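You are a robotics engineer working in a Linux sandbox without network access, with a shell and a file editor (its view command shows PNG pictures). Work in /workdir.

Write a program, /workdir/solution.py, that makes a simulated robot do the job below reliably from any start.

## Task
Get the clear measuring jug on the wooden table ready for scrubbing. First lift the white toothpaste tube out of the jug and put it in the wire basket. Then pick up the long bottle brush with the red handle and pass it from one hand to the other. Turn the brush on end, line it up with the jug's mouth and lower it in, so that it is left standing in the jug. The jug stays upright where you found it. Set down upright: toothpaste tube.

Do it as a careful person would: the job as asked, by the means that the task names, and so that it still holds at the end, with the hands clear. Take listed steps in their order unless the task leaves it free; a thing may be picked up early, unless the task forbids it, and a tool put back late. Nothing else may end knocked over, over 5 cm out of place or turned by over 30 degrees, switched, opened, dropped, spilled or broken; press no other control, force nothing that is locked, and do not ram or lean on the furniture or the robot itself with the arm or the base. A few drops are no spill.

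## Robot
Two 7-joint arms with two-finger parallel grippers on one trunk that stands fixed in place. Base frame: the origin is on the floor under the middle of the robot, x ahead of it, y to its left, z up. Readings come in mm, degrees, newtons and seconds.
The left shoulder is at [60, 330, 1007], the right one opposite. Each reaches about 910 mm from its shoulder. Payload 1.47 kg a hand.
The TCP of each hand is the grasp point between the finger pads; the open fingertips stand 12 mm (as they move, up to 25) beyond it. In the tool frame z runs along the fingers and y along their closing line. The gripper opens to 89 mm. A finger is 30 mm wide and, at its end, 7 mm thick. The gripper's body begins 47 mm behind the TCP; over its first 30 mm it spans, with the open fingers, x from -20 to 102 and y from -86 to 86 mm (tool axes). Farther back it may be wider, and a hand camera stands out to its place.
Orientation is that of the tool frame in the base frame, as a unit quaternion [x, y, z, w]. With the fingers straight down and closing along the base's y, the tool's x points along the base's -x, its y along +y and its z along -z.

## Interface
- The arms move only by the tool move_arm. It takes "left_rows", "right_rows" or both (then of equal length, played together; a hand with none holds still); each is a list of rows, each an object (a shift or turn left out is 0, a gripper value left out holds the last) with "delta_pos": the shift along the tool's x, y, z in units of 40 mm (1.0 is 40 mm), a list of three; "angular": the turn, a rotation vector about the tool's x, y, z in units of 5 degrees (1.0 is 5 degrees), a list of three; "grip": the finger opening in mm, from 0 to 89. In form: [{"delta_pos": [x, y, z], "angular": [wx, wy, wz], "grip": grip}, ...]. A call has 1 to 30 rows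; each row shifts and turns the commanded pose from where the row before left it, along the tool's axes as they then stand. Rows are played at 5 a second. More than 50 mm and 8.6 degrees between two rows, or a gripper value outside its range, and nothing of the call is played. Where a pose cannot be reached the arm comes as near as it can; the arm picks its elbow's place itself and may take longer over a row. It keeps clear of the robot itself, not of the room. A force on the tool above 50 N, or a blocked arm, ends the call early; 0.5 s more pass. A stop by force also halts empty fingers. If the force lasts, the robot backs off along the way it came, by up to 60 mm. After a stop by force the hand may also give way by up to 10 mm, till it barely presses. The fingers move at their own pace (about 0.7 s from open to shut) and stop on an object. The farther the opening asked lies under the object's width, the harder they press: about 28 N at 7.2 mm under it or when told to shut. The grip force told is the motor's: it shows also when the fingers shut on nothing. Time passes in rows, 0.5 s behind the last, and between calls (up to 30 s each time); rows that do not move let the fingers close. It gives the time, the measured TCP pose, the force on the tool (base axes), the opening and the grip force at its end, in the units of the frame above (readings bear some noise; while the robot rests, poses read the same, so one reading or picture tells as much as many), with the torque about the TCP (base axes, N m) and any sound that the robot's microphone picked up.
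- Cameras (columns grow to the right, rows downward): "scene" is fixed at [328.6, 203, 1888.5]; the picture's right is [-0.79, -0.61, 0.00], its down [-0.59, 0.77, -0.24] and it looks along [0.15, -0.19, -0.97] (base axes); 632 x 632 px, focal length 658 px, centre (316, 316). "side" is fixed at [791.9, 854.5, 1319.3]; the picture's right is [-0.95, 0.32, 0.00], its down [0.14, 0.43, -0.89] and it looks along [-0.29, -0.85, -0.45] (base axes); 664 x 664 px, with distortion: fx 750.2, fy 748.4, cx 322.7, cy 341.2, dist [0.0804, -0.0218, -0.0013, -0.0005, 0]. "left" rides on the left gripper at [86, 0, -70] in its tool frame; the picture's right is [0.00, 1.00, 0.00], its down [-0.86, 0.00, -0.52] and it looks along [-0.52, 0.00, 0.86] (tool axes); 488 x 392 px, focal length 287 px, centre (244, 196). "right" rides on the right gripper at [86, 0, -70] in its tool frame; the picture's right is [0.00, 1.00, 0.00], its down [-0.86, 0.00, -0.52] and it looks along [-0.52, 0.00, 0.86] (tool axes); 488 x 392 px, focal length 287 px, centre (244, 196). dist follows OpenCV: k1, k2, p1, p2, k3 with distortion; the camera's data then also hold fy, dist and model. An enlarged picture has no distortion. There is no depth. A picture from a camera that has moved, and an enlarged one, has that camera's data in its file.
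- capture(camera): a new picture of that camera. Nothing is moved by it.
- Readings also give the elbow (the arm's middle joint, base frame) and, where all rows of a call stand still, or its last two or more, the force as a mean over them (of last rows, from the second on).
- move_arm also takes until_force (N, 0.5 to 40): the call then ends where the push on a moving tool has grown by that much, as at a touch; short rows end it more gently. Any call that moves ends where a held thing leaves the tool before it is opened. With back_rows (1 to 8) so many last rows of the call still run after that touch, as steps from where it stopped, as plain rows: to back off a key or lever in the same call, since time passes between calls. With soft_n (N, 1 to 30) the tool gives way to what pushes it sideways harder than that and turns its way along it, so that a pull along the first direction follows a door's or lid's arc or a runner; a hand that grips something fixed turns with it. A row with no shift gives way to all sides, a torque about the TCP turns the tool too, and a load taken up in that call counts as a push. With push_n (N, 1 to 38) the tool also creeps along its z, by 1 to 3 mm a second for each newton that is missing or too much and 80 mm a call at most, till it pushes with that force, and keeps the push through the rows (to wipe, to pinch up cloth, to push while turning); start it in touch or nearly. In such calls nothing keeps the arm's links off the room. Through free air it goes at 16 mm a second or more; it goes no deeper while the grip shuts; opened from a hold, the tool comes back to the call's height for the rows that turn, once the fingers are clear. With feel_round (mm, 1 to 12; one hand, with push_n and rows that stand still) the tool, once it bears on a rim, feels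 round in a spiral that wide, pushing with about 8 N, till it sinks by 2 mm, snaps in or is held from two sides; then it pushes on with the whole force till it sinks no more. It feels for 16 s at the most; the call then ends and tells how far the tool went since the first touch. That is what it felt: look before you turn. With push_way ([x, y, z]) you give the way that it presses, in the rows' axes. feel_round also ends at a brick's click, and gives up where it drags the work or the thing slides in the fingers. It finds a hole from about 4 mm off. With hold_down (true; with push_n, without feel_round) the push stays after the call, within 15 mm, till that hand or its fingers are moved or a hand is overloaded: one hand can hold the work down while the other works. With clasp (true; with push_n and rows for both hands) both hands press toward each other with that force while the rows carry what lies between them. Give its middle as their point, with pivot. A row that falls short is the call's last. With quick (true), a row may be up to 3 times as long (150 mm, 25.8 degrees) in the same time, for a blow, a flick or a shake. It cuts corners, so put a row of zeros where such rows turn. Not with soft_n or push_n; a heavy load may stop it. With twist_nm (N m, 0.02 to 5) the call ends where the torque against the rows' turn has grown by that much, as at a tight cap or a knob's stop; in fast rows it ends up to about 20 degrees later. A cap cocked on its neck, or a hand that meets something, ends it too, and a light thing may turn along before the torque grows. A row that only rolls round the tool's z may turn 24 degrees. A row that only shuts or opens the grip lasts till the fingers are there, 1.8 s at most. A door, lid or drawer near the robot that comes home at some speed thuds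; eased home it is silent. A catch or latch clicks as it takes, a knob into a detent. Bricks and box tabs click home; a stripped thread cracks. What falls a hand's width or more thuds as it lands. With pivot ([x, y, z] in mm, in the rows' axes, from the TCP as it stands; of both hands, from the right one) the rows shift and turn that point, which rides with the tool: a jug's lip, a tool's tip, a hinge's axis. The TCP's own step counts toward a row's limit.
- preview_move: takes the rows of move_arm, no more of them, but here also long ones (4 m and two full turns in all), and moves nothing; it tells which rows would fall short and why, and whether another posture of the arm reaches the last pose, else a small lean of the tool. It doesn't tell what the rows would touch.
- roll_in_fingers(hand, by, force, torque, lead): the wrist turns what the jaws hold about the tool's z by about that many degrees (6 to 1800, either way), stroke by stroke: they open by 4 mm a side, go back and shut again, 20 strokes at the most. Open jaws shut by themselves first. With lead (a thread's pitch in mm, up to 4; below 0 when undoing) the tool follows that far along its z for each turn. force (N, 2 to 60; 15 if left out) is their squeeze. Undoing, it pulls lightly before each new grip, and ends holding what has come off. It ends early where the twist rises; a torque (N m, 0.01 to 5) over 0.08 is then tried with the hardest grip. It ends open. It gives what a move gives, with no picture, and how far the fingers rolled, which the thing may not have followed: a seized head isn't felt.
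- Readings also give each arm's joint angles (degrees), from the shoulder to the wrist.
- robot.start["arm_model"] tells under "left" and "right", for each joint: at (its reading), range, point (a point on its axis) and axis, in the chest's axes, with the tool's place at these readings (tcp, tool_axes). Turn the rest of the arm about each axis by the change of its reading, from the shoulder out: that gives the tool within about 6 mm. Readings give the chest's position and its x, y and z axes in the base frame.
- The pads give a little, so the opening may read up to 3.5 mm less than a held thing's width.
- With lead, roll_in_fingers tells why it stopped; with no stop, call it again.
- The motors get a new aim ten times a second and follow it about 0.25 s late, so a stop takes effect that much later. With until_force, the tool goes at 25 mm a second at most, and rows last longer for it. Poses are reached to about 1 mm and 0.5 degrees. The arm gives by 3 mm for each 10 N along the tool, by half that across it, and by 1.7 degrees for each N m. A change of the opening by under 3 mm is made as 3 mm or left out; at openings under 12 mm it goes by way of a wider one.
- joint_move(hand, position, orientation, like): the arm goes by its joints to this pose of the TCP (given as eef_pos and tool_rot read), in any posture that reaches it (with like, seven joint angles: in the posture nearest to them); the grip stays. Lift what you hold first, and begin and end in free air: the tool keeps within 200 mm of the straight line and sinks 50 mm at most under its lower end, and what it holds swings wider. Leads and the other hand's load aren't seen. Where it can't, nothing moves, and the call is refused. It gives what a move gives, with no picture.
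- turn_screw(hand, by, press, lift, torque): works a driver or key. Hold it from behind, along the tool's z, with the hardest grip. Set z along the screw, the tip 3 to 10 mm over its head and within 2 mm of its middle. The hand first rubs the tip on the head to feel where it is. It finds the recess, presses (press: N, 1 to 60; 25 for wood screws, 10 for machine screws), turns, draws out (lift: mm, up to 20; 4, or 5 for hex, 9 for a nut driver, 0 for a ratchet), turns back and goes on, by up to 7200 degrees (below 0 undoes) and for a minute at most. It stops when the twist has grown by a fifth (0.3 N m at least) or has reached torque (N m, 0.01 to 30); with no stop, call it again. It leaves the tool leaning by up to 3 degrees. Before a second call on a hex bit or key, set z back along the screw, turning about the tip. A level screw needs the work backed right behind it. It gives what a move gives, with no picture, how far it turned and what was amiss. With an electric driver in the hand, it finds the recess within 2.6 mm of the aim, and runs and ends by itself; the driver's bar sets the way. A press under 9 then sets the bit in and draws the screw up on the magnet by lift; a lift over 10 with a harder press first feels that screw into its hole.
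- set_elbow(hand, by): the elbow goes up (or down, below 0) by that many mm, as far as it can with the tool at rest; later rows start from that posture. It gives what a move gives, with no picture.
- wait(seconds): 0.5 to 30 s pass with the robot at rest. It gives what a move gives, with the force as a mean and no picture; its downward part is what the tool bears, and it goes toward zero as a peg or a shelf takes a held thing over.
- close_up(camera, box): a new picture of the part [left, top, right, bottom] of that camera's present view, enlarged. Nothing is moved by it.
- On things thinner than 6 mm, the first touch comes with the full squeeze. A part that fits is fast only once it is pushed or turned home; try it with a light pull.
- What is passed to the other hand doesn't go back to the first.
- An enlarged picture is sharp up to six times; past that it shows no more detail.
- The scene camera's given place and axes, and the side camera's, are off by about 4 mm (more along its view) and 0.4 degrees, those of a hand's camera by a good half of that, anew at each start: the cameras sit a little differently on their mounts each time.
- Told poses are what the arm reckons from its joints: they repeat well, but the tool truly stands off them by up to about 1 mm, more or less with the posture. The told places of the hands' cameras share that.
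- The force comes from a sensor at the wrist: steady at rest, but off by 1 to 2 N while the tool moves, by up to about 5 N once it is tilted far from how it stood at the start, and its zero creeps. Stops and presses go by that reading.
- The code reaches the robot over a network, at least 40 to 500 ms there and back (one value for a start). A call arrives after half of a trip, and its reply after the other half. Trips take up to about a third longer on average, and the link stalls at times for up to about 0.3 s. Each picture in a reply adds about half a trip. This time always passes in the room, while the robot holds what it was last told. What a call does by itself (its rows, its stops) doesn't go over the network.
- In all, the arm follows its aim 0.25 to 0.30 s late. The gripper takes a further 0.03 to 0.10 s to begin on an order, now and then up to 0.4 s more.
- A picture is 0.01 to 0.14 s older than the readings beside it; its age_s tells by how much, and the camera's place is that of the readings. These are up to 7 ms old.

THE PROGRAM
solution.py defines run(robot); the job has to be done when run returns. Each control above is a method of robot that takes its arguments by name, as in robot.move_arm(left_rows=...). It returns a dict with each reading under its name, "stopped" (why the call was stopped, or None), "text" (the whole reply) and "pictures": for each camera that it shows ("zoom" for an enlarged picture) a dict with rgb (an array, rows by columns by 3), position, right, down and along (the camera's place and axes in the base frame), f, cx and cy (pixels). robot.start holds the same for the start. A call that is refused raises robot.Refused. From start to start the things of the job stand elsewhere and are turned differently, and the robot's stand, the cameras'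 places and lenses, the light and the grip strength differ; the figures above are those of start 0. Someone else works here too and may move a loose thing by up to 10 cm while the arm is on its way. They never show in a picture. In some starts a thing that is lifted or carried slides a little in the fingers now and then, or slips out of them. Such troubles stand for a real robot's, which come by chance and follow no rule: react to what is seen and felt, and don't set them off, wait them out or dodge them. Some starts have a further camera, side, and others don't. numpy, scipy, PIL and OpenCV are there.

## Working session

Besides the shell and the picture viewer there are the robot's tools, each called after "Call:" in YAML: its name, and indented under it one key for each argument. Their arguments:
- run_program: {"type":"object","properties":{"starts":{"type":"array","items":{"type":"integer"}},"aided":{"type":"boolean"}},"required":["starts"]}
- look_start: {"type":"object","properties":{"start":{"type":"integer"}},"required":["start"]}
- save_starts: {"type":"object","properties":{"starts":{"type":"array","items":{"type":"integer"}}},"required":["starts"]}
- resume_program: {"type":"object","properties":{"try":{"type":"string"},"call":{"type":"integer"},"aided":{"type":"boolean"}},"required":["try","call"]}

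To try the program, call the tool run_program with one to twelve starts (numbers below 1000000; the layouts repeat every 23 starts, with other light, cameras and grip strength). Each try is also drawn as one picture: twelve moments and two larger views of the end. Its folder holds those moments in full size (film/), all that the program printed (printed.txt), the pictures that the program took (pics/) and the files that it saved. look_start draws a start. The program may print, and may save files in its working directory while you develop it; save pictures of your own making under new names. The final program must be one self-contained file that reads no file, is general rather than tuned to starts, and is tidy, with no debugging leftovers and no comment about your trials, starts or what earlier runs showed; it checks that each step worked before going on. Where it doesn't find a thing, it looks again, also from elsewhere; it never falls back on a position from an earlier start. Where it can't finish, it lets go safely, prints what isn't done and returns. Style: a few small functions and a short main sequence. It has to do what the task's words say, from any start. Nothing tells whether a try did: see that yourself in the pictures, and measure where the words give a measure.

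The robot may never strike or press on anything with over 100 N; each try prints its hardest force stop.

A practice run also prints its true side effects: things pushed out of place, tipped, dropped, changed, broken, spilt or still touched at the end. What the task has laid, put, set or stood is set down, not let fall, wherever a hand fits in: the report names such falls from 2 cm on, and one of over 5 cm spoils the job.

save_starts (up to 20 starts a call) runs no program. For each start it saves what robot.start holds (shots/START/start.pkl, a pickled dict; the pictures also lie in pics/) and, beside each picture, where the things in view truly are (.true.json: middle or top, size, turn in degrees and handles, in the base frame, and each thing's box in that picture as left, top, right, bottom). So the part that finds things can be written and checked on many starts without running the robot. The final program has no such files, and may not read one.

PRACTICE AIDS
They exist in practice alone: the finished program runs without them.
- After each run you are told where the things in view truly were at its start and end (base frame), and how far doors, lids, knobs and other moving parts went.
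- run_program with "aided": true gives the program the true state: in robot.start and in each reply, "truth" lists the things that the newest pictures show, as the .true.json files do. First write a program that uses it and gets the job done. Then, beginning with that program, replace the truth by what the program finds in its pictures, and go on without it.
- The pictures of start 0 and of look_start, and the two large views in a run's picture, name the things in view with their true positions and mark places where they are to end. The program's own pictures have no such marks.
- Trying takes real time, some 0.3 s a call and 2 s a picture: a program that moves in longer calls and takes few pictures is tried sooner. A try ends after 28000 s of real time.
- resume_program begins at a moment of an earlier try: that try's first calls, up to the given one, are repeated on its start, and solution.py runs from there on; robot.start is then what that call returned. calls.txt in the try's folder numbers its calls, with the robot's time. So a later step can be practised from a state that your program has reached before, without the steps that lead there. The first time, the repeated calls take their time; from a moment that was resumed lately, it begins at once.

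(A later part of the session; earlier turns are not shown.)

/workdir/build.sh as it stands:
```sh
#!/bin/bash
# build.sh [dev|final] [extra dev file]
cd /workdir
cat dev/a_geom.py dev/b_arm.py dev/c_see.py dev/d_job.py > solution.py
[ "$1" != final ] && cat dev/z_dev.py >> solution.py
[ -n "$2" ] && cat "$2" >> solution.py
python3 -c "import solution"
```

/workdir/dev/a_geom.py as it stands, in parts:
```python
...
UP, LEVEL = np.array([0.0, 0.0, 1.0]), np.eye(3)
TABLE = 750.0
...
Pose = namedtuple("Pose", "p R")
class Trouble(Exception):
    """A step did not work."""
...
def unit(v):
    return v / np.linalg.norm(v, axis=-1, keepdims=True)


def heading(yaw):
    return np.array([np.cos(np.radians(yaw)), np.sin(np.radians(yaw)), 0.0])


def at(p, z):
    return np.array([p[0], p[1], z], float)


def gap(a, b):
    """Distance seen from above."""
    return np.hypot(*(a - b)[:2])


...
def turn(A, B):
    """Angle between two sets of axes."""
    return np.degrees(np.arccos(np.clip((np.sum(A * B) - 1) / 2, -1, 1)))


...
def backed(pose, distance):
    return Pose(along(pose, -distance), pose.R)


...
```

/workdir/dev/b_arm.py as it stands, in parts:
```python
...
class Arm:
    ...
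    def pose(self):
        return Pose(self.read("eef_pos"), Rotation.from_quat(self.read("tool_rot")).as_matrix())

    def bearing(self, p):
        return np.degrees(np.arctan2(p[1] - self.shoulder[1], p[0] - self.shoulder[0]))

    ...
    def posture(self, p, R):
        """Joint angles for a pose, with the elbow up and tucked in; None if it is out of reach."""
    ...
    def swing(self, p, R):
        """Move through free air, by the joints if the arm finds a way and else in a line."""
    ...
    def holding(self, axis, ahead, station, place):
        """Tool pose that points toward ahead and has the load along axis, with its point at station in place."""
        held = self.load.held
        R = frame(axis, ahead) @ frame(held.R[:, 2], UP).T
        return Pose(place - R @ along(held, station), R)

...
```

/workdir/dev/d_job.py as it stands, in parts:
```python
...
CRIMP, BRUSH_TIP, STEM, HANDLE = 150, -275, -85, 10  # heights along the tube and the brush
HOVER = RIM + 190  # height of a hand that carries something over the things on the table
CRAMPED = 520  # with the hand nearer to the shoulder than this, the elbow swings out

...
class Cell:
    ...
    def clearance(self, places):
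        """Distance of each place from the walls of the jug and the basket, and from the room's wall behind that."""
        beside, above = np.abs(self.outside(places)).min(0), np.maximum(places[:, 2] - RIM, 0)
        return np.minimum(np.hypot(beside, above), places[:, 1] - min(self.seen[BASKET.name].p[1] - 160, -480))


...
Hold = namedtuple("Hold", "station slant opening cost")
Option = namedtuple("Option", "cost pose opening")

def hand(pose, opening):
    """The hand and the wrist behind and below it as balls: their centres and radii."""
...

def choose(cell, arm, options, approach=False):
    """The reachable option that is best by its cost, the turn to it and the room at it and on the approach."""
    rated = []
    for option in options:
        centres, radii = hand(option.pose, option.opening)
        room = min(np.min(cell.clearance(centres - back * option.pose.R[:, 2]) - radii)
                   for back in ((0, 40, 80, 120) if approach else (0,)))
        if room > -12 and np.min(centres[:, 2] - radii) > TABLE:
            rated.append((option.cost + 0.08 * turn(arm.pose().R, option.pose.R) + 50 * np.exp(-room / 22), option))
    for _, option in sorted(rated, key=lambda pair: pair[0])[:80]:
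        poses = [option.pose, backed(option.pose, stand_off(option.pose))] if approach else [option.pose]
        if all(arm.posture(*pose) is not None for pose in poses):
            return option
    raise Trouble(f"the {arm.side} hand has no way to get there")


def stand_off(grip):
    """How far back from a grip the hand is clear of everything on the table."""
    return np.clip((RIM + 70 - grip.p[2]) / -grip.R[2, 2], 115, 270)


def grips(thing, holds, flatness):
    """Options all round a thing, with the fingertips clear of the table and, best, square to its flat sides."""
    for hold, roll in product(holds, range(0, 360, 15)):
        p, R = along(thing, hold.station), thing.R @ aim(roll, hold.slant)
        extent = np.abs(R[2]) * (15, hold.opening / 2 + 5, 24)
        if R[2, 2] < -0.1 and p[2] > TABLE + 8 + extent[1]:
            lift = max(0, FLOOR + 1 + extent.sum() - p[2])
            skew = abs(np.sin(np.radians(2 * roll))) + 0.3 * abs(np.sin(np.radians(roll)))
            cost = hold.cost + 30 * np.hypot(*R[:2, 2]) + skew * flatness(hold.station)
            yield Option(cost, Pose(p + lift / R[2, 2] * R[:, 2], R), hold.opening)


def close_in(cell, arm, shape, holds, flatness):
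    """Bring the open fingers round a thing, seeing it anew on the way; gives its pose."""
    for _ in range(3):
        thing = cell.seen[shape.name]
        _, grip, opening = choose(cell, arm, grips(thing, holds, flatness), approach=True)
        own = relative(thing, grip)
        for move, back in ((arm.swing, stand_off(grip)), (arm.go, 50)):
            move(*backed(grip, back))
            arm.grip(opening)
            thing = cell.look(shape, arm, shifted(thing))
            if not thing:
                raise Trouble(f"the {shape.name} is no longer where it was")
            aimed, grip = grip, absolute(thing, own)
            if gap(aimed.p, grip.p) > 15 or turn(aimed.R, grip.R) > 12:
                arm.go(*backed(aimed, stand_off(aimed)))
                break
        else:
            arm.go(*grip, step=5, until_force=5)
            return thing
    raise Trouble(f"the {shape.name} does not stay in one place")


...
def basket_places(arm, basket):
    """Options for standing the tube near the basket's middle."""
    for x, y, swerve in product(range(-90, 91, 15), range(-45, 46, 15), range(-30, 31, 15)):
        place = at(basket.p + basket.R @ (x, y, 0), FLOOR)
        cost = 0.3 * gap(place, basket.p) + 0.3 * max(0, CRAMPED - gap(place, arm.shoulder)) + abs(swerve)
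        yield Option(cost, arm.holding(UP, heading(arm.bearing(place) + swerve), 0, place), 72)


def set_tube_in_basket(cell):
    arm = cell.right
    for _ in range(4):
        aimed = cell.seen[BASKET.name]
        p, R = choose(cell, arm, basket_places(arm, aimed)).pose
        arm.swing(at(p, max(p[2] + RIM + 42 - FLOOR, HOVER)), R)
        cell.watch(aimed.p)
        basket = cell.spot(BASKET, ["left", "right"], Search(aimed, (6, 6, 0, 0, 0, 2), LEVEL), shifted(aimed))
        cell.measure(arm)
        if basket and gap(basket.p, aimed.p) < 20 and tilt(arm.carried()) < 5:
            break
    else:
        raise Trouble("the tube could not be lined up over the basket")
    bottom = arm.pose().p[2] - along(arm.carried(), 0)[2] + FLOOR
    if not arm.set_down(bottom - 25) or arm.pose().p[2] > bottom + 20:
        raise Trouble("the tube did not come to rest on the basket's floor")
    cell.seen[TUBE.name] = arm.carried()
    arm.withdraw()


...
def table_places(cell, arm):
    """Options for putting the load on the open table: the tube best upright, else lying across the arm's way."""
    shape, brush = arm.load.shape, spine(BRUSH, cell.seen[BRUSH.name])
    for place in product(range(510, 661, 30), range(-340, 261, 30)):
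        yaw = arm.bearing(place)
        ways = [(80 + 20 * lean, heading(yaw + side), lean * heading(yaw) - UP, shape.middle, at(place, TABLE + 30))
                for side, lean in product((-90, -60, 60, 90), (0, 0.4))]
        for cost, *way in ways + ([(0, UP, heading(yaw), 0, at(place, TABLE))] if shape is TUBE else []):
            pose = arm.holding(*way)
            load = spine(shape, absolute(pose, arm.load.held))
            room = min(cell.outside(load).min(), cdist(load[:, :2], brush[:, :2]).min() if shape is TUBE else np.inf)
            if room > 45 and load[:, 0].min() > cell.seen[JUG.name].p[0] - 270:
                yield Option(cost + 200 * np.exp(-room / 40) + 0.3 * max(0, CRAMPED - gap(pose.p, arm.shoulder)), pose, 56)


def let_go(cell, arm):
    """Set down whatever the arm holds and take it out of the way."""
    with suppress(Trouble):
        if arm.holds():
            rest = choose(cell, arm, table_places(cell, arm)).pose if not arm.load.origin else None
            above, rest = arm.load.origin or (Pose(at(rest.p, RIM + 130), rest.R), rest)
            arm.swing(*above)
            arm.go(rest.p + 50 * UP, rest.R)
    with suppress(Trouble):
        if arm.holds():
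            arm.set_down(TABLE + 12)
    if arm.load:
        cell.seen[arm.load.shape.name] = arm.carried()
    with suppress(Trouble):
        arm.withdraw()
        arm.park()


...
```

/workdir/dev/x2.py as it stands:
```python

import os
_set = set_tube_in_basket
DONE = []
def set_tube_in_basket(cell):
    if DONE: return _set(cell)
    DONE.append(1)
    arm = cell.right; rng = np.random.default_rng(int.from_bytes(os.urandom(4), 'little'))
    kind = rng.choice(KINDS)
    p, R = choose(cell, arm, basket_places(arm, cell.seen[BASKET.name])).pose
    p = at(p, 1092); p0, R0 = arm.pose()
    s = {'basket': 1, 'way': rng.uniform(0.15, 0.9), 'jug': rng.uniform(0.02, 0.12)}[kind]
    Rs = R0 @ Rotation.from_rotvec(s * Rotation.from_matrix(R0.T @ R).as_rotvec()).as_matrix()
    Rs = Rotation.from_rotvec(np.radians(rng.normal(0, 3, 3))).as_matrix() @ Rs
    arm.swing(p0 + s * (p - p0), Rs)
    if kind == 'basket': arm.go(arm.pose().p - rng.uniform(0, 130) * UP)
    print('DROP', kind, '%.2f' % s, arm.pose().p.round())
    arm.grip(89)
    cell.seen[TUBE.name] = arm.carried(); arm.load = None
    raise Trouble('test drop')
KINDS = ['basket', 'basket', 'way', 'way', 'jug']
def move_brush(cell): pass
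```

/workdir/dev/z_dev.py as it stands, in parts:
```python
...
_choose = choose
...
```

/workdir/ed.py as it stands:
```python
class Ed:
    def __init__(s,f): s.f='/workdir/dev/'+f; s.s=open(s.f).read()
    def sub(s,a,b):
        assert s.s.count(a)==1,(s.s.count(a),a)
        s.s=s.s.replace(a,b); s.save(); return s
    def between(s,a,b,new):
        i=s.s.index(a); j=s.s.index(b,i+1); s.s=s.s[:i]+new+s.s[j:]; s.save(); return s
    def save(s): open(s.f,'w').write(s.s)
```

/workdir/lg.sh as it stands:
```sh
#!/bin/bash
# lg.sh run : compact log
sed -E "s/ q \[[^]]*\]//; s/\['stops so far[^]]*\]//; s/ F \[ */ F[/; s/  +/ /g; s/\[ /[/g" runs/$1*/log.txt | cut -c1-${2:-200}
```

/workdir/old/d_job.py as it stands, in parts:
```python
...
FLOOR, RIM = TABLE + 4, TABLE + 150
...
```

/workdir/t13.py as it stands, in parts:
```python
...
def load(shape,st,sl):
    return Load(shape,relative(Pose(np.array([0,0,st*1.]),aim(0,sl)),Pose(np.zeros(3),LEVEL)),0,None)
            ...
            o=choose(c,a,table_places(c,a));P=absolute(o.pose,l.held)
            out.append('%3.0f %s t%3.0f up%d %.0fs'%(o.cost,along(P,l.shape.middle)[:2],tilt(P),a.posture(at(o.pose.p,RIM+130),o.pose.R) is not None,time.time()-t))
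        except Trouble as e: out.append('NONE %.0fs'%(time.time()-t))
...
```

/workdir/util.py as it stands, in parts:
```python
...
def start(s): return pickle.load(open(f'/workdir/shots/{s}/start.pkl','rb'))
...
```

```bash
cd /workdir && python3 - <<'EOF'
from ed import Ed
d=Ed('d_job.py')
d.sub('''Option = namedtuple("Option", "cost pose opening")''','''Option = namedtuple("Option", "cost start pose opening")  # the hand comes in a line from start to pose''')
d.between('def choose(','def stand_off','''def choose(cell, arm, options):
    """The reachable option that is best by its cost, the turn to it and the room on the way in."""
    rated = []
    for option in options:
        (centres, radii), way = hand(option.pose, option.opening), unit(option.start.p - option.pose.p)
        room = min(np.min(cell.clearance(centres + back * way) - radii) for back in (0, 40, 80, 120))
        if room > -12 and np.min(centres[:, 2] - radii) > TABLE:
            rated.append((option.cost + 0.08 * turn(arm.pose().R, option.pose.R) + 50 * np.exp(-room / 22), option))
    for _, option in sorted(rated, key=lambda pair: pair[0])[:120]:
        if arm.posture(*option.start) is not None and arm.posture(*option.pose) is not None:
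            return option
    raise Trouble(f"the {arm.side} hand finds no room to take or put the thing as it is")


def putting(arm, cost, pose, height):
    """The option to lower the load from a height; the elbow has most room with the hand well out."""
    return Option(cost + 0.3 * max(0, CRAMPED - gap(pose.p, arm.shoulder)), Pose(at(pose.p, height), pose.R), pose, 72)


''')
d.sub('''            yield Option(cost, Pose(p + lift / R[2, 2] * R[:, 2], R), hold.opening)''','''            grip = backed(Pose(p, R), lift / -R[2, 2])
            yield Option(cost, backed(grip, stand_off(grip)), grip, hold.opening)''')
d.sub("_, grip, opening = choose(cell, arm, grips(thing, holds, flatness), approach=True)","_, _, grip, opening = choose(cell, arm, grips(thing, holds, flatness))")
d.sub('''        cost = 0.3 * gap(place, basket.p) + 0.3 * max(0, CRAMPED - gap(place, arm.shoulder)) + abs(swerve)
        yield Option(cost, arm.holding(UP, heading(arm.bearing(place) + swerve), 0, place), 72)
''','''        pose = arm.holding(UP, heading(arm.bearing(place) + swerve), 0, place)
        yield putting(arm, 0.3 * gap(place, basket.p) + abs(swerve), pose, max(pose.p[2] + RIM + 42 - FLOOR, RIM + 170))
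''')
d.sub('''        p, R = choose(cell, arm, basket_places(arm, aimed)).pose
        arm.swing(at(p, max(p[2] + RIM + 42 - FLOOR, HOVER)), R)
''','''        arm.swing(*choose(cell, arm, basket_places(arm, aimed)).start)
''')
d.sub("HOVER = RIM + 190  # height of a hand that carries something over the things on the table\n","")
d.sub("(0, 0.4))]","(0, 0.4, 0.8))]")
d.sub("if room > 45 and","if room > 30 and")
d.sub("yield Option(cost + 200 * np.exp(-room / 40) + 0.3 * max(0, CRAMPED - gap(pose.p, arm.shoulder)), pose, 56)",
 "yield putting(arm, cost + 200 * np.exp(-room / 40) + 0.2 * max(0, far - 600), pose, RIM + 100)")
d.sub("        yaw = arm.bearing(place)\n        ways","        yaw, far = arm.bearing(place), gap(at(place, 0), arm.shoulder)\n        ways")
d.sub('''            rest = choose(cell, arm, table_places(cell, arm)).pose if not arm.load.origin else None
            above, rest = arm.load.origin or (Pose(at(rest.p, RIM + 130), rest.R), rest)
''','''            above, rest = arm.load.origin or choose(cell, arm, table_places(cell, arm))[1:3]
''')
z=Ed('z_dev.py')
z.sub("def choose(cell, arm, options, approach=False):\n    t = time.time(); o = _choose(cell, arm, options, approach)","def choose(cell, arm, options):\n    t = time.time(); o = _choose(cell, arm, options)")
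EOF
./build.sh dev dev/x2.py; sed -i 's/a.posture(at(o.pose.p,RIM+130),o.pose.R)/a.posture(*o.start)/' t13.py; OMP_NUM_THREADS=1 python3 t13.py
```

```text
0 [ 506. -288.]  15 [510.  80.] t  0 up1 0s |  96 [570. -10.] t 90 up1 0s | 107 [570.  80.] t 90 up1 1s
1 [ 566. -420.]   9 [510.  80.] t  0 up1 0s |  90 [510. -70.] t 90 up1 0s |  94 [510.  20.] t 90 up1 0s
2 [ 536. -222.]  53 [600. 170.] t  0 up1 0s | 130 [600.  80.] t 90 up1 0s | 153 [570.  80.] t 90 up1 1s
3 [ 573. -214.]  14 [510. 140.] t  0 up1 0s | 100 [510. 140.] t 90 up1 0s | NONE 2s
4 [ 593. -296.]  22 [540. -40.] t  0 up1 0s | 132 [600. -40.] t 90 up1 0s | 180 [600.  20.] t 90 up1 2s
5 [ 595. -286.]  10 [540.  80.] t  0 up1 0s | 103 [570.  50.] t 90 up1 0s | 149 [600.  20.] t 90 up1 1s
6 [ 582. -380.]  12 [ 510. -100.] t  0 up1 0s |  93 [ 540. -100.] t 90 up1 0s |  86 [510.  20.] t 90 up1 1s
7 [ 573. -114.]   9 [ 660. -340.] t  0 up1 0s | 154 [ 660. -340.] t 90 up1 0s | NONE 1s
8 [ 506. -266.]  33 [600. 170.] t  0 up1 0s | 118 [570. 110.] t 90 up1 0s | 146 [630. -40.] t 90 up1 2s
9 [ 620. -336.]  29 [540. -10.] t  0 up1 0s | 111 [600. -70.] t 90 up1 0s | 113 [600.  20.] t 90 up1 1s
10 [ 509. -226.]  48 [630. 260.] t  0 up1 0s | 121 [570.  80.] t 90 up1 1s | 142 [570.  80.] t 90 up1 1s
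11 [ 583. -437.]   3 [510. -40.] t  0 up1 0s |  85 [ 570. -130.] t 90 up1 1s |  85 [510.  20.] t 90 up1 0s
12 [ 572. -363.]  37 [510.  50.] t  0 up1 0s | 110 [540. -70.] t 90 up1 1s |  91 [570. -10.] t 90 up1 0s
13 [ 535. -164.]  28 [510. 200.] t  0 up1 0s | 117 [540. 140.] t 90 up1 0s | NONE 3s
14 [ 653. -263.]  33 [510. -40.] t  0 up1 0s | 169 [600.  50.] t 90 up1 0s | 126 [570.  80.] t 90 up1 1s
15 [ 551. -227.]  30 [510. 200.] t  0 up1 1s | 100 [540.  50.] t 90 up1 0s | 144 [570.  80.] t 90 up1 1s
16 [ 601. -350.]   3 [510.  20.] t  0 up1 0s |  89 [540. -70.] t 90 up1 0s |  95 [510.  20.] t 90 up1 1s
17 [ 650. -402.]   2 [540.  20.] t  0 up1 0s |  85 [570. -70.] t 90 up1 1s |  94 [540. -40.] t 90 up1 1s
18 [ 577. -270.]   5 [510.  50.] t  0 up1 0s | 111 [540.  80.] t 90 up1 0s | 127 [570.  80.] t 90 up1 1s
19 [ 558. -243.]  30 [570.  80.] t  0 up1 0s | 126 [630.  20.] t 90 up1 0s | 123 [570.  80.] t 90 up1 0s
20 [ 582. -309.]   3 [540.  20.] t  0 up1 0s |  96 [570.  20.] t 90 up1 0s | 141 [600.  20.] t 90 up1 2s
21 [ 582. -205.]  22 [540. 140.] t  0 up1 0s | 115 [570.  80.] t 90 up1 0s | NONE 1s
22 [ 590. -290.]   5 [540.  50.] t  0 up1 0s | 100 [540.  80.] t 90 up1 0s | 125 [600.  20.] t 90 up1 1s
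```

Call:
run_program:
  starts: [15,16,18,19,20,21]
  aided: true

```text
start 15: the program ran to its end; ended at 201 s after 144 calls; force stops 0; side effects: toothpaste tube was dropped, not set down; toothpaste tube was let fall 6 cm into its place; picture: runs/024_start15/film.png
truly, at the start (base frame, mm): toothpaste tube middle [730.0, 58.0, 836.0], turned -90.0 degrees; basket top [551.0, -227.0, 755.0], turned -1.0 degrees; bottle brush middle [683.0, 281.0, 782.0], turned -10.0 degrees; measuring jug middle [730.0, 43.0, 822.0], turned -90.0 degrees; wire basket middle [551.0, -227.0, 825.0], turned -1.0 degrees
truly, at the end (base frame, mm): toothpaste tube middle [582.0, -214.0, 837.0], turned -77.0 degrees; basket top [551.0, -227.0, 755.0], turned -1.0 degrees; bottle brush middle [683.0, 281.0, 782.0], turned -10.0 degrees; measuring jug middle [730.0, 43.0, 822.0], turned -90.0 degrees; wire basket middle [551.0, -227.0, 825.0], turned -1.0 degrees; navy bottle lid middle [995.0, -167.0, 922.0], turned to -0.0 degrees (shut 0.0, open 150.0); wet wipe middle [879.0, -136.0, 759.0], its own corners [[890.0, -117.0, 756.0], [925.0, -94.0, 753.0], [830.0, -183.0, 772.0], [838.0, -195.0, 750.0]], 27% lying open; navy bottle lid middle [1013.0, -39.0, 922.0], turned to -0.0 degrees (shut 0.0, open 150.0)
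truly, parts that move: navy bottle lid turns from 0 (shut) to 150 (open) degrees: -0 at the start, -0 to -0 on the way, -0 at the end; navy bottle lid turns from 0 (shut) to 150 (open) degrees: -0 at the start, -0 to -0 on the way, -0 at the end; cream bottle lid turns from 0 (shut) to 150 (open) degrees: -0 at the start, -0 to -0 on the way, -0 at the end; yellow bottle lid turns from 0 (shut) to 150 (open) degrees: -0 at the start, -0 to -0 on the way, -0 at the end; navy bottle lid turns from 0 (shut) to 150 (open) degrees: -0 at the start, -0 to -0 on the way, -0 at the end
DROP basket 1.00 [ 580. -216.  980.]
move_tube: test drop
move_tube: the toothpaste tube slipped out of the right hand
move_tube: the tube has slid down in the fingers
Done.

start 16: the program ran to its end; ended at 417 s after 274 calls; force stops 0; side effects: toothpaste tube tipped; picture: runs/024_start16/film.png
truly, at the start (base frame, mm): toothpaste tube middle [730.0, 32.0, 836.0], turned -90.0 degrees; basket top [601.0, -350.0, 755.0], turned 179.0 degrees; bottle brush middle [622.0, 354.0, 782.0], turned 81.0 degrees; measuring jug middle [730.0, 17.0, 822.0], turned -90.0 degrees; wire basket middle [601.0, -350.0, 825.0], turned 179.0 degrees
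truly, at the end (base frame, mm): toothpaste tube middle [545.0, -351.0, 766.0], turned -175.0 degrees; basket top [596.0, -355.0, 755.0], turned 178.0 degrees; bottle brush middle [622.0, 354.0, 782.0], turned 81.0 degrees; measuring jug middle [730.0, 17.0, 822.0], turned -90.0 degrees; wire basket middle [596.0, -355.0, 825.0], turned 178.0 degrees
truly, parts that move: navy bottle lid turns from 0 (shut) to 150 (open) degrees: -0 at the start, -0 to -0 on the way, -0 at the end; navy bottle lid turns from 0 (shut) to 150 (open) degrees: -0 at the start, -0 to -0 on the way, -0 at the end; cream bottle lid turns from 0 (shut) to 150 (open) degrees: -0 at the start, -0 to -0 on the way, -0 at the end; yellow bottle lid turns from 0 (shut) to 150 (open) degrees: -0 at the start, -0 to -0 on the way, -0 at the end; navy bottle lid turns from 0 (shut) to 150 (open) degrees: -0 at the start, -0 to -0 on the way, -0 at the end
DROP way 0.56 [ 674. -180. 1092.]
move_tube: test drop
move_tube: the right hand fell short of [ 742. -182.  831.]
move_tube: the right hand finds no room to take or put the thing as it is
move_tube: the toothpaste tube slipped out of the right hand
move_tube: the right hand finds no room to take or put the thing as it is
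move_tube: stopped in row 11 (right hand): the force on the tool changed by as much as was asked; the commanded pose now lies on the row's line, as far along as the tool got
move_tube: stopped in row 9 (right hand): the force on the tool changed by as much as was asked; the commanded pose now lies on the row's line, as far along as the tool got
move_tube: stopped in row 4 (right hand): the force on the tool changed by as much as was asked; the commanded pose now lies on the row's line, as far along as the tool got
Not done: the tube is not standing in the basket, and the brush is not in the jug.

start 18: the program ran to its end; ended at 432 s after 295 calls; force stops 0; side effects: toothpaste tube tipped; wipe was pushed out of place; picture: runs/024_start18/film.png
truly, at the start (base frame, mm): toothpaste tube middle [730.0, 123.0, 836.0], turned -90.0 degrees; basket top [577.0, -270.0, 755.0], turned 116.0 degrees; bottle brush middle [590.0, 357.0, 782.0], turned 81.0 degrees; measuring jug middle [730.0, 108.0, 822.0], turned -90.0 degrees; wire basket middle [577.0, -270.0, 825.0], turned 116.0 degrees
truly, at the end (base frame, mm): toothpaste tube middle [541.0, 79.0, 762.0], turned -141.0 degrees; basket top [577.0, -270.0, 755.0], turned 116.0 degrees; bottle brush middle [590.0, 357.0, 782.0], turned 81.0 degrees; measuring jug middle [730.0, 108.0, 822.0], turned -90.0 degrees; wire basket middle [577.0, -270.0, 825.0], turned 116.0 degrees
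truly, parts that move: navy bottle lid turns from 0 (shut) to 150 (open) degrees: -0 at the start, -0 to -0 on the way, -0 at the end; navy bottle lid turns from 0 (shut) to 150 (open) degrees: -0 at the start, -0 to -0 on the way, -0 at the end; cream bottle lid turns from 0 (shut) to 150 (open) degrees: -0 at the start, -0 to -0 on the way, -0 at the end; yellow bottle lid turns from 0 (shut) to 150 (open) degrees: -0 at the start, -0 to -0 on the way, -0 at the end
DROP way 0.55 [ 642. -102. 1092.]
move_tube: test drop
move_tube: the right hand finds no room to take or put the thing as it is
move_tube: the right hand finds no room to take or put the thing as it is
move_tube: the right hand finds no room to take or put the thing as it is
move_tube: the right hand finds no room to take or put the thing as it is
move_tube: the right hand finds no room to take or put the thing as it is
move_tube: the right hand finds no room to take or put the thing as it is
move_tube: the right hand finds no room to take or put the thing as it is
Not done: the tube is not standing in the basket, and the brush is not in the jug.

start 19: the program ran to its end; ended at 293 s after 223 calls; force stops 0; side effects: toothpaste tube was dropped, not set down; toothpaste tube was let fall 19 cm into its place; picture: runs/024_start19/film.png
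truly, at the start (base frame, mm): toothpaste tube middle [730.0, 132.0, 836.0], turned -90.0 degrees; basket top [558.0, -243.0, 755.0], turned -135.0 degrees; bottle brush middle [507.0, 210.0, 782.0], turned 78.0 degrees; measuring jug middle [730.0, 117.0, 822.0], turned -90.0 degrees; wire basket middle [558.0, -243.0, 825.0], turned -135.0 degrees
truly, at the end (base frame, mm): toothpaste tube middle [754.0, 146.0, 836.0], turned -122.0 degrees; basket top [558.0, -243.0, 755.0], turned -135.0 degrees; bottle brush middle [507.0, 210.0, 782.0], turned 78.0 degrees; measuring jug middle [729.0, 113.0, 822.0], turned -113.0 degrees; wire basket middle [558.0, -243.0, 825.0], turned -135.0 degrees
truly, parts that move: cream bottle lid turns from 0 (shut) to 150 (open) degrees: -0 at the start, -0 to -0 on the way, -0 at the end; yellow bottle lid turns from 0 (shut) to 150 (open) degrees: -0 at the start, -0 to -0 on the way, -0 at the end; navy bottle lid turns from 0 (shut) to 150 (open) degrees: -0 at the start, -0 to -0 on the way, -0 at the end; navy bottle lid turns from 0 (shut) to 150 (open) degrees: -0 at the start, -0 to -0 on the way, -0 at the end
DROP jug 0.08 [ 718.  103. 1090.]
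move_tube: test drop
move_tube: the toothpaste tube is no longer where it was
move_tube: the toothpaste tube is no longer where it was
move_tube: the toothpaste tube is no longer where it was
move_tube: the toothpaste tube is no longer where it was
move_tube: the toothpaste tube is no longer where it was
move_tube: the toothpaste tube is no longer where it was
move_tube: the toothpaste tube is no longer where it was
Not done: the tube is not standing in the basket, and the brush is not in the jug.

start 20: the program ran to its end; ended at 361 s after 191 calls; force stops 0; side effects: toothpaste tube tipped; toothpaste tube was dropped, not set down; toothpaste tube was let fall 25 cm into its place; picture: runs/024_start20/film.png
truly, at the start (base frame, mm): toothpaste tube middle [780.0, 26.0, 836.0], turned -90.0 degrees; basket top [582.0, -309.0, 755.0], turned 15.0 degrees; bottle brush middle [612.0, 358.0, 782.0], turned 82.0 degrees; measuring jug middle [780.0, 11.0, 822.0], turned -90.0 degrees
truly, at the end (base frame, mm): toothpaste tube middle [688.0, -283.0, 766.0], turned -166.0 degrees; basket top [588.0, -314.0, 755.0], turned 14.0 degrees; bottle brush middle [612.0, 358.0, 782.0], turned 82.0 degrees; measuring jug middle [780.0, 11.0, 822.0], turned -90.0 degrees; wire basket middle [588.0, -314.0, 825.0], turned 14.0 degrees
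truly, parts that move: navy bottle lid turns from 0 (shut) to 150 (open) degrees: -0 at the start, -0 to -0 on the way, -0 at the end; cream bottle lid turns from 0 (shut) to 150 (open) degrees: -0 at the start, -0 to -0 on the way, -0 at the end; navy bottle lid turns from 0 (shut) to 150 (open) degrees: -0 at the start, -0 to -0 on the way, -0 at the end; yellow bottle lid turns from 0 (shut) to 150 (open) degrees: -0 at the start, -0 to -0 on the way, -0 at the end; navy bottle lid turns from 0 (shut) to 150 (open) degrees: -0 at the start, -0 to -0 on the way, -0 at the end
DROP way 0.74 [ 648. -223. 1092.]
move_tube: test drop
move_tube: the right hand finds no room to take or put the thing as it is
move_tube: the right hand finds no room to take or put the thing as it is
move_tube: stopped in row 10 (right hand): the force on the tool changed by as much as was asked; the commanded pose now lies on the row's line, as far along as the tool got
move_tube: the right hand finds no room to take or put the thing as it is
move_tube: stopped in row 4 (right hand): the force on the tool changed by as much as was asked; the commanded pose now lies on the row's line, as far along as the tool got
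move_tube: stopped in row 6 (right hand): the force on the tool changed by as much as was asked; the commanded pose now lies on the row's line, as far along as the tool got
move_tube: the right hand finds no room to take or put the thing as it is
Not done: the tube is not standing in the basket, and the brush is not in the jug.

start 21: the program ran to its end; ended at 219 s after 157 calls; force stops 0; side effects: jug was pushed out of place; picture: runs/024_start21/film.png
truly, at the start (base frame, mm): toothpaste tube middle [780.0, 97.0, 836.0], turned -90.0 degrees; basket top [582.0, -205.0, 755.0], turned 16.0 degrees; bottle brush middle [577.0, 353.0, 782.0], turned -135.0 degrees; measuring jug middle [780.0, 82.0, 822.0], turned -90.0 degrees; wire basket middle [582.0, -205.0, 825.0], turned 16.0 degrees
truly, at the end (base frame, mm): toothpaste tube middle [634.0, -206.0, 841.0], turned -169.0 degrees; basket top [584.0, -207.0, 755.0], turned 15.0 degrees; bottle brush middle [577.0, 353.0, 782.0], turned -135.0 degrees; measuring jug middle [629.0, -238.0, 827.0], turned -143.0 degrees; wire basket middle [584.0, -207.0, 825.0], turned 15.0 degrees
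truly, parts that move: navy bottle lid turns from 0 (shut) to 150 (open) degrees: -0 at the start, -0 to -0 on the way, -0 at the end; navy bottle lid turns from 0 (shut) to 150 (open) degrees: -0 at the start, -0 to -0 on the way, -0 at the end; cream bottle lid turns from 0 (shut) to 150 (open) degrees: -0 at the start, -0 to -0 on the way, -0 at the end; yellow bottle lid turns from 0 (shut) to 150 (open) degrees: -0 at the start, -0 to -0 on the way, -0 at the end; navy bottle lid turns from 0 (shut) to 150 (open) degrees: -0 at the start, -0 to -0 on the way, -0 at the end
DROP jug 0.06 [ 770.   83. 1092.]
move_tube: test drop
move_tube: the tube could not be lined up over the basket
Done.
```

```bash
cd /workdir && ./lg.sh 024_start15 170 | grep -vE "^(join|move) L" | tail -n +12
```

```text
SPOT#5 tube right t29 0.70/0.69 ok p [730 59 754] tilt 0 (true 0) err [0 1 0] 0deg
move R t32 [730 60 904] y0 p35 F[0.1 0.1 0.4] op 72.0 0.1 out-95 
move R t34 [730 60 904] y0 p35 F[0. -0.1 0.4] op 55.2 27.4 out-97 
move R t37 [730 60 1092] y0 p35 F[0. -0.7 -1.5] op 55.2 27.1 out-36 
SPOT#6 tube left t37 0.73/0.73 ok p [733 61 941] tilt 0 (true 1) err [2 1 -1] 0deg
CHOSE cost 10 room 31 [580. -215. 905.] z [80.2 17.7 -57.1] x [55.7 12.3 82.1] 0.2s
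join R t40 [581 -215 1092] y11 p37 F[0.1 -0.1 -1.6] op 55.6 27.8 out141 
move R t42 [580 -216 980] y11 p37 F[0.1 0. -1. ] op 55.6 27.4 out132 
PRINT DROP basket 1.00 [580. -216. 980.]
move R t43 [580 -216 981] y11 p37 F[0. 0.1 0.4] op 88.8 0.0 out120 
PRINT move_tube: test drop
move R t45 [524 -226 1023] y11 p37 F[-0.1 -0.1 0.4] op 88.8 0.0 out142 
join R t46 [560 -200 1150] y15 p45 F[0.1 -0.7 0.2] op 88.8 0.0 out142 
SPOT#7 jug left t52 0.52/0.52/0.57 ok p [733 59 750] tilt 0 (true 0) err [3 1 0] 0deg
SPOT#8 brush left t52 0.79/0.79/0.91 ok p [574 308 762] tilt 94 (true 100) err [1 4 -1] 5deg
join R t58 [520 -250 1250] y5 p62 F[-0.2 -0.6 0.5] op 88.8 0.1 out141 
SPOT#9 asket right t58 0.73/0.73/0.77 ok p [553 -228 750] tilt 0 (true 0) err [2 -1 0] 0deg
join R t64 [627 -209 1100] y12 p70 F[0.4 -0.3 0.3] op 88.8 0.0 out137 
SPOT#10 tube left+right t67 0.74/0.71/0.86 ok p [582 -219 754] tilt 0 (true 0) err [3 0 0] 0deg
CHOSE cost 25 room 31 [582. -219. 904.] z [80.7 14.3 -57.4] x [56.5 10. 81.9] 0.2s
join R t73 [489 -236 970] y10 p35 F[-0.1 -0.5 0.3] op 88.8 0.1 out132 
move R t75 [489 -236 970] y10 p35 F[-0.1 -0.3 0.3] op 71.6 0.1 out132 
SPOT#11 tube right t75 0.93/0.94 ok p [580 -219 754] tilt 0 (true 0) err [1 0 0] 1deg
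move R t76 [540 -225 932] y9 p35 F[0. -0.2 0.3] op 71.6 0.0 out127 
SPOT#12 tube right t76 0.77/0.79 ok p [579 -217 754] tilt 0 (true 0) err [0 2 0] 0deg
move R t80 [579 -216 905] y9 p35 F[0. -0.1 0.5] op 71.6 0.0 out120 
move R t81 [579 -216 905] y9 p35 F[-0.1 -0.3 0.6] op 55.6 27.5 out120 
move R t83 [578 -217 1041] y9 p35 F[0.3 -0.5 0.1] op 49.1 0.1 out121 stopped in row 8 (right hand): the held thing left the tool; the commanded pose 
PRINT move_tube: the toothpaste tube slipped out of the right hand
move R t84 [579 -217 1041] y9 p35 F[0.1 -0.1 0.3] op 72.0 0.0 out119 
move R t86 [522 -226 1082] y9 p35 F[0. -0.3 0.3] op 72.0 0.0 out125 
join R t87 [560 -200 1150] y15 p45 F[0. -0.6 -0.2] op 72.0 0.0 out140 
SPOT#13 jug left t94 0.52/0.52/0.56 ok p [733 59 750] tilt 0 (true 0) err [3 1 0] 0deg
SPOT#14 brush left t94 0.79/0.79/0.91 ok p [574 308 762] tilt 94 (true 100) err [1 4 -1] 5deg
join R t100 [520 -251 1251] y5 p62 F[0. -0.2 -0.2] op 72.0 0.0 out140 
SPOT#15 asket right t100 0.73/0.73/0.75 ok p [553 -228 750] tilt 0 (true 0) err [2 -1 0] 0deg
join R t105 [627 -206 1100] y12 p70 F[-0.2 -0.3 0. ] op 72.0 0.1 out136 
SPOT#16 tube left+right t108 0.75/0.74/0.86 ok p [583 -220 754] tilt 0 (true 0) err [2 -1 0] 0deg
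CHOSE cost 25 room 31 [583. -220. 904.] z [80.8 13.2 -57.4] x [56.6 9.2 81.9] 0.1s
join R t114 [490 -235 970] y9 p35 F[0.3 0.1 0.2] op 72.0 0.1 out129 
SPOT#17 tube right t114 0.94/0.95 ok p [582 -219 754] tilt 0 (true 0) err [1 0 0] 2deg
move R t116 [542 -224 933] y7 p35 F[0.4 -0.2 0.1] op 72.0 0.1 out124 
SPOT#18 tube right t116 0.77/0.77 ok p [580 -217 754] tilt 0 (true 0) err [-1 2 0] 1deg
move R t119 [580 -218 904] y10 p35 F[0.2 -0.5 -0.1] op 72.0 0.1 out124 
move R t120 [580 -218 904] y10 p35 F[0.1 -0.5 0.2] op 55.2 27.0 out124 
move R t123 [579 -217 1092] y10 p35 F[0.2 -0.6 -1.2] op 55.6 27.9 out125 
SPOT#19 tube left t123 0.89/0.91 ok p [585 -217 902] tilt 1 (true 1) err [2 0 -5] 0deg
PRINT move_tube: the tube has slid down in the fingers
move R t130 [580 -218 953] y10 p36 F[0.1 0.1 -1.9] op 55.6 28.3 out123 
wait R t131 [580 -218 954] y10 p36 F[0.1 -0.2 -1.4] op 55.6 28.0 out122 
move R t133 [580 -218 939] y10 p35 F[0.5 -0.3 -0.1] op 55.6 27.9 out123 stopped in row 6 (right hand): the force on the tool changed by as much as was a 
wait R t134 [580 -218 939] y10 p35 F[0.1 -0.2 -0.1] op 55.6 27.5 out123 
move R t135 [580 -218 939] y10 p35 F[0.2 -0.1 0. ] op 72.0 0.1 out123 
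move R t137 [580 -218 1000] y10 p35 F[-0.3 0. -0.1] op 72.0 0.1 out123 
join R t138 [559 -200 1150] y15 p45 F[0.4 -0.2 0.1] op 72.0 0.1 out140 
SPOT#20 jug left t141 0.53/0.53/0.56 ok p [733 58 750] tilt 0 (true 0) err [3 0 0] 0deg
SPOT#21 brush left t141 0.80/0.80/0.90 ok p [574 308 762] tilt 94 (true 100) err [1 4 -1] 5deg
join R t147 [520 -250 1250] y5 p62 F[0.1 -0.2 0. ] op 72.0 0.0 out139 
SPOT#22 asket right t147 0.73/0.73/0.77 ok p [553 -228 750] tilt 0 (true 0) err [2 -1 0] 0deg
join R t152 [632 -209 1100] y12 p70 F[0.3 -0.2 0.5] op 72.0 0.1 out136 
SPOT#23 tube left+right t155 0.73/0.64/0.87 ok p [584 -219 754] tilt 0 (true 0) err [3 -2 0] 0deg
CHOSE cost 25 room 30 [584. -219. 904.] z [80.6 14.5 -57.4] x [56.4 10.2 81.9] 0.2s
join R t162 [491 -236 971] y10 p35 F[-0.1 0.1 0.5] op 72.0 0.0 out137 
SPOT#24 tube right t162 0.93/0.94 ok p [583 -218 754] tilt 0 (true 0) err [2 -1 0] 1deg
move R t164 [543 -224 932] y9 p35 F[0.4 -0.4 0.2] op 72.0 0.0 out132 
SPOT#25 tube right t164 0.76/0.77 ok p [581 -218 754] tilt 0 (true 0) err [0 -1 0] 0deg
move R t168 [580 -218 904] y10 p35 F[-0.1 -0.2 0.5] op 72.0 0.1 out121 
move R t169 [580 -218 904] y10 p35 F[-0.1 -0.4 0.5] op 55.2 27.1 out119 
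move R t172 [580 -217 1093] y10 p35 F[0. 0.3 -0.9] op 55.2 27.4 out123 
SPOT#26 tube left t172 0.81/0.81 ok p [584 -216 940] tilt 0 (true 0) err [3 1 -4] 0deg
CHOSE cost 10 room 33 [580. -215. 907.] z [79.7 17.7 -57.8] x [56.4 12.5 81.6] 0.2s
join R t174 [580 -215 1095] y13 p35 F[0.4 0.2 -1. ] op 55.2 26.7 out139 
SPOT#27 asket left+right t175 0.42/0.42/0.42 ok p [551 -225 750] tilt 0 (true 0) err [0 2 0] 0deg
SPOT#28 tube left t175 0.79/0.80 ok p [583 -214 938] tilt 0 (true 0) err [3 0 -9] 0deg
wait R t179 [580 -215 1095] y13 p35 F[-0.2 0. -0.8] op 55.2 27.2 out139 
move R t185 [581 -214 977] y12 p35 F[0.2 0. -1. ] op 55.2 27.7 out140 
move R t190 [582 -214 904] y12 p35 F[0.1 -0.5 0.3] op 55.2 26.6 out125 stopped in row 21 (right hand): the force on the tool changed by as much as was 
wait R t191 [582 -214 904] y12 p35 F[0.3 -0.5 0.5] op 55.2 27.1 out109 
move R t192 [582 -214 904] y12 p35 F[0.2 -0.5 0.6] op 71.6 0.1 out109 
move R t194 [581 -214 1000] y12 p35 F[0.1 -0.2 0.4] op 71.6 0.0 out136 
join R t196 [633 -203 1100] y13 p70 F[0.1 -0.2 0.4] op 71.6 0.1 out131 
SPOT#29 tube left+right t198 0.72/0.72/0.83 ok p [585 -215 754] tilt 0 (true 0) err [3 -1 0] 0deg
PRINT Done.
```

```bash
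cd /workdir && cat > lt.sh <<'EOF'
#!/bin/bash
# lt.sh run [width]: tube-recovery log
./lg.sh $1 ${2:-150} | grep -vE "^(join|move) L|jug left|brush left|asket right|\[5(19|20|21) -2(49|50|51) 12|\[5(59|60|61) -(199|200|201) 11" | sed -n '/DROP/,$p' | sed -E 's/stopped in row [0-9]+ \(right hand\): the force.*/TOUCH/; s/ out-?[0-9]+//'
EOF
chmod +x lt.sh; ./lt.sh 024_start21; ./lt.sh 024_start19 | head -34
```

```text
PRINT DROP jug 0.06 [770. 83. 1092.]
move R t43 [770 83 1091] y-1 p37 F[-0.3 -0.1 -0.2] op 88.8 0.1 ['heard: thud']
PRINT move_tube: test drop
move R t45 [715 83 1134] y-1 p37 F[-0.3 0.2 0.3] op 88.8 0.1 
join R t65 [678 38 1100] y31 p45 F[-0.2 0.2 0.2] op 88.8 0.2 
SPOT#10 tube left+right t68 0.71/0.71/0.76 ok p [753 108 754] tilt 0 (true 0) err [0 -1 0] 0deg
CHOSE cost 36 room -8 [753. 108. 904.] z [45.7 68. -57.4] x [32. 47.6 81.9] 1.0s
join R t74 [701 29 970] y57 p35 F[0.1 -0.3 0. ] op 88.8 0.1 
move R t75 [701 29 970] y56 p35 F[-0.1 -0.1 0. ] op 71.6 0.0 
SPOT#11 tube right t75 0.47/0.45 NONE p [754 110 754] tilt 0 (true 0) err [1 1 0] 9deg
SPOT#12 tube scene t75 0.60/0.67 ok p [745 101 754] tilt 0 (true 0) err [-8 -8 0] 0deg
move R t78 [722 67 932] y56 p35 F[-0.3 -0.3 -0.2] op 71.6 0.0 
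SPOT#13 tube right t78 0.51/0.50 NONE p [752 110 754] tilt 0 (true 0) err [-1 1 0] 17deg
SPOT#14 tube scene t78 0.58/0.66 ok p [746 101 754] tilt 0 (true 0) err [-7 -8 0] 0deg
move R t83 [745 102 905] y57 p35 F[0.2 -0.1 -0.1] op 71.6 0.0 
move R t89 [746 102 906] y56 p35 F[0.4 0.5 2.9] op 20.8 27.7 
move R t92 [748 101 1090] y57 p35 F[-0.1 -0.2 -3.1] op 20.0 28.0 
SPOT#15 tube left t92 0.68/0.71 ok p [755 116 942] tilt 2 (true 2) err [-4 4 3] 5deg
CHOSE cost 13 room 32 [616. -194. 902.] z [77.4 18.9 -60.5] x [58.7 14.4 79.7] 0.2s
join R t95 [616 -195 1089] y14 p37 F[0.3 -0.3 -2.9] op 20.0 27.7 
SPOT#16 asket left+right t97 0.43/0.43/0.43 ok p [580 -207 750] tilt 0 (true 0) err [-2 -2 0] 0deg
SPOT#17 tube left t97 0.58/0.60 ok p [616 -194 942] tilt 14 (true 2) err [8 6 2] 4deg
CHOSE cost 18 room 13 [604. -199. 897.] z [89.1 21.5 -40.1] x [38.9 9.4 91.6] 0.2s
join R t102 [605 -198 1084] y13 p24 F[-0.2 0.1 -3.2] op 20.0 28.1 
SPOT#18 asket left+right t102 0.34/0.34/0.35 ok p [582 -207 750] tilt 0 (true 0) err [0 -2 0] 0deg
SPOT#19 tube left t102 0.62/0.63 ok p [642 -189 941] tilt 10 (true 11) err [-2 3 3] 0deg
CHOSE cost 14 room 29 [613. -197. 901.] z [80.2 19.3 -56.5] x [55. 13.2 82.5] 0.5s
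join R t107 [613 -197 1089] y13 p35 F[-0.1 -0.2 -2.9] op 20.0 28.0 
SPOT#20 asket left+right t107 0.40/0.40/0.41 ok p [581 -207 750] tilt 0 (true 0) err [-1 -2 0] 1deg
SPOT#21 tube left t107 0.58/0.59 ok p [621 -195 932] tilt 8 (true 1) err [5 6 -6] 4deg
CHOSE cost 13 room 15 [538. -217. 908.] z [87. 20.5 -44.8] x [43.6 10.3 89.4] 0.8s
join R t112 [538 -217 1095] y13 p27 F[-0.5 -0.4 -3.1] op 20.0 27.8 
SPOT#22 asket left+right t112 0.44/0.44/0.47 ok p [581 -207 750] tilt 0 (true 0) err [-1 -2 0] 0deg
SPOT#23 tube left t112 0.56/0.58 ok p [570 -210 944] tilt 7 (true 8) err [0 3 -3] 0deg
PRINT move_tube: the tube could not be lined up over the basket
join R t123 [746 102 1092] y57 p35 F[-0.4 -0.2 -2.8] op 20.0 27.9 
move R t124 [745 102 955] y57 p35 F[-0.2 0. -3.1] op 20.0 28.5 
wait R t126 [745 102 955] y57 p35 F[-0.1 -0.3 -2.9] op 20.0 27.8 
move R t129 [745 102 917] y57 p35 F[-0.2 0.1 -3.1] op 20.0 28.3 TOUCH
wait R t130 [745 103 919] y57 p35 F[-0.1 -0.3 -2.9] op 20.0 28.0 
move R t131 [745 103 915] y57 p35 F[-0.6 0.3 -3.2] op 20.0 28.2 TOUCH
wait R t132 [745 103 916] y57 p35 F[0.1 -0.4 -2.9] op 20.0 28.2 
move R t134 [746 103 914] y57 p35 F[-0.2 -0.4 -1.6] op 20.0 28.1 TOUCH
wait R t135 [745 102 914] y57 p35 F[0. -0.2 -2.3] op 20.0 28.4 
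move R t136 [745 102 914] y56 p35 F[-0.1 -0.1 0.1] op 64.4 0.0 
move R t138 [745 102 1001] y56 p35 F[-0.1 0. 0.1] op 64.4 0.0 
join R t157 [668 58 1100] y32 p45 F[0.1 -0.3 -0.1] op 64.4 0.1 
SPOT#27 tube left+right t159 0.77/0.75/0.85 ok p [766 103 754] tilt 0 (true 0) err [-1 1 0] 1deg
CHOSE cost 36 room -8 [766. 103. 904.] z [39. 72. -57.4] x [27.3 50.4 81.9] 0.4s
join R t166 [720 21 970] y62 p35 F[-0.2 -0.2 0. ] op 64.4 0.1 
move R t167 [720 21 970] y62 p35 F[-0.2 -0.2 -0.1] op 71.6 0.1 
SPOT#28 tube right t167 0.51/0.51 NONE p [766 103 754] tilt 0 (true 0) err [-1 1 0] 6deg
SPOT#29 tube scene t167 0.64/0.76 ok p [759 94 754] tilt 0 (true 0) err [-8 -8 0] 0deg
move R t170 [740 58 933] y61 p35 F[-0.2 -0.1 0.3] op 71.6 0.0 
SPOT#30 tube right t170 0.51/0.53 NONE p [763 103 754] tilt 0 (true 0) err [-4 1 0] 11deg
SPOT#31 tube scene t170 0.62/0.73 ok p [758 91 754] tilt 0 (true 0) err [-9 -11 0] 1deg
move R t174 [757 92 903] y62 p35 F[-0.2 -0.6 0. ] op 71.6 0.0 
move R t180 [758 92 905] y61 p35 F[-0.4 0.2 2.9] op 21.6 28.0 
move R t182 [759 91 1088] y62 p35 F[-0.1 -0.1 -2.9] op 20.0 28.1 
SPOT#32 tube left t182 0.71/0.72 ok p [761 100 934] tilt 3 (true 3) err [-2 0 -4] 1deg
CHOSE cost 14 room 26 [611. -196. 907.] z [82. 20. -53.6] x [52.1 12.7 84.4] 0.2s
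join R t186 [611 -198 1095] y14 p33 F[-0.1 -1. -3.1] op 20.0 28.1 
SPOT#33 asket left+right t188 0.37/0.37/0.40 ok p [580 -206 750] tilt 0 (true 0) err [-2 -1 0] 0deg
SPOT#34 tube left t188 0.59/0.64 ok p [629 -192 932] tilt 2 (true 3) err [-2 1 -13] 0deg WRONG
wait R t192 [611 -196 1094] y14 p33 F[-0.1 -0.2 -3. ] op 20.0 27.6 
move R t199 [613 -196 975] y14 p33 F[-0.4 0. -3.1] op 20.0 27.6 
move R t202 [614 -194 938] y14 p33 F[-0.6 0.9 -2.5] op 20.0 28.1 TOUCH
wait R t203 [614 -194 938] y14 p33 F[-1.4 2. -2.6] op 20.0 28.2 
move R t205 [614 -195 927] y14 p33 F[-0.8 1.4 -2.6] op 20.0 28.0 TOUCH
wait R t206 [614 -195 927] y14 p33 F[-0.6 0.6 -2.7] op 20.0 27.8 
move R t207 [614 -195 925] y14 p33 F[-0.6 0.3 -3. ] op 20.0 28.2 TOUCH
wait R t208 [614 -195 926] y14 p33 F[-0.3 1.2 -2.3] op 20.0 27.7 
move R t210 [614 -195 926] y14 p32 F[0. -0.3 0. ] op 64.8 0.0 
move R t212 [614 -195 1000] y14 p32 F[0.1 -0.6 -0.3] op 64.8 0.1 
join R t213 [535 -214 1101] y14 p45 F[-0.1 -0.2 -0.2] op 64.8 0.0 
SPOT#35 tube left+right t215 0.63/0.64/0.68 ok p [635 -206 754] tilt 0 (true 0) err [1 0 -4] 1deg
PRINT Done.
PRINT DROP jug 0.08 [718. 103. 1090.]
move R t40 [718 103 1090] y-4 p39 F[-0.2 0.5 -0.2] op 88.7 0.0 ['heard: thud']
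PRINT move_tube: test drop
move R t42 [664 106 1134] y-4 p39 F[0. 0.4 -0.4] op 88.7 0.1 
join R t61 [622 44 1100] y34 p45 F[-0.2 0.3 -0.2] op 88.7 0.1 
SPOT#10 tube left+right t63 0.76/0.76/0.82 ok p [754 146 754] tilt 0 (true 0) err [0 0 0] 0deg
CHOSE cost 64 room -2 [754. 146. 904.] z [81.9 -3.2 -57.4] x [57.3 -2.3 81.9] 0.7s
join R t70 [660 150 970] y-2 p35 F[-0.1 0.6 -0.1] op 88.7 0.1 
move R t71 [660 150 970] y-2 p35 F[-0.3 0.6 -0.1] op 71.6 0.0 
SPOT#11 tube right t71 0.76/0.77 ok p [754 144 754] tilt 0 (true 0) err [0 -2 0] 0deg
move R t73 [713 145 932] y-2 p35 F[-0.2 0.6 -0.4] op 71.6 0.1 
SPOT#12 tube right t73 0.51/0.53 NONE p [754 144 754] tilt 0 (true 0) err [0 -2 0] 0deg
SPOT#13 tube scene t73 0.45/0.43 NONE p [703 52 754] tilt 0 (true 0) err [-51 -94 0] 7deg
PRINT move_tube: the toothpaste tube is no longer where it was
move R t76 [713 145 1000] y-2 p35 F[-0.3 0.9 -0.2] op 71.6 0.1 
join R t98 [672 87 1100] y35 p45 F[-0.1 0.6 0.1] op 71.6 0.0 
SPOT#17 tube left+right t100 0.71/0.71/0.75 ok p [755 142 754] tilt 0 (true 0) err [1 -4 0] 2deg
CHOSE cost 64 room -6 [755. 142. 904.] z [81.7 -6.1 -57.4] x [57.2 -4.3 81.9] 0.8s
join R t108 [661 149 970] y-4 p35 F[-0.1 0.4 0.1] op 71.6 0.0 
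SPOT#18 tube right t108 0.77/0.77 ok p [754 144 754] tilt 0 (true 0) err [0 -2 0] 0deg
move R t110 [713 145 933] y-2 p35 F[-0.2 0.4 0.3] op 71.6 0.1 
SPOT#19 tube right t110 0.52/0.53 NONE p [753 144 754] tilt 0 (true 0) err [-1 -2 0] 0deg
SPOT#20 tube scene t110 0.44/0.43 NONE p [703 52 754] tilt 0 (true 0) err [-51 -94 0] 7deg
PRINT move_tube: the toothpaste tube is no longer where it was
move R t112 [713 146 1000] y-2 p35 F[-0.3 0.6 0.1] op 71.6 0.1 
join R t133 [672 88 1100] y34 p45 F[-0.3 0.3 -0.2] op 71.6 0.1 
SPOT#24 tube left+right t135 0.71/0.70/0.76 ok p [754 144 754] tilt 0 (true 0) err [0 -2 0] 0deg
CHOSE cost 64 room -4 [754. 144. 904.] z [81.9 -2.5 -57.4] x [57.3 -1.7 81.9] 0.8s
join R t142 [661 147 970] y-2 p35 F[-0.4 0.6 -0.2] op 71.6 0.1 
SPOT#25 tube right t142 0.77/0.79 ok p [754 144 754] tilt 0 (true 0) err [0 -2 0] 0deg
move R t144 [713 146 933] y-2 p35 F[-1. 0.9 0.3] op 71.6 0.0 
SPOT#26 tube right t144 0.53/0.53 NONE p [753 144 754] tilt 0 (true 0) err [-1 -2 0] 0deg
SPOT#27 tube scene t144 0.44/0.43 NONE p [703 52 754] tilt 0 (true 0) err [-51 -94 0] 13deg
PRINT move_tube: the toothpaste tube is no longer where it was
```

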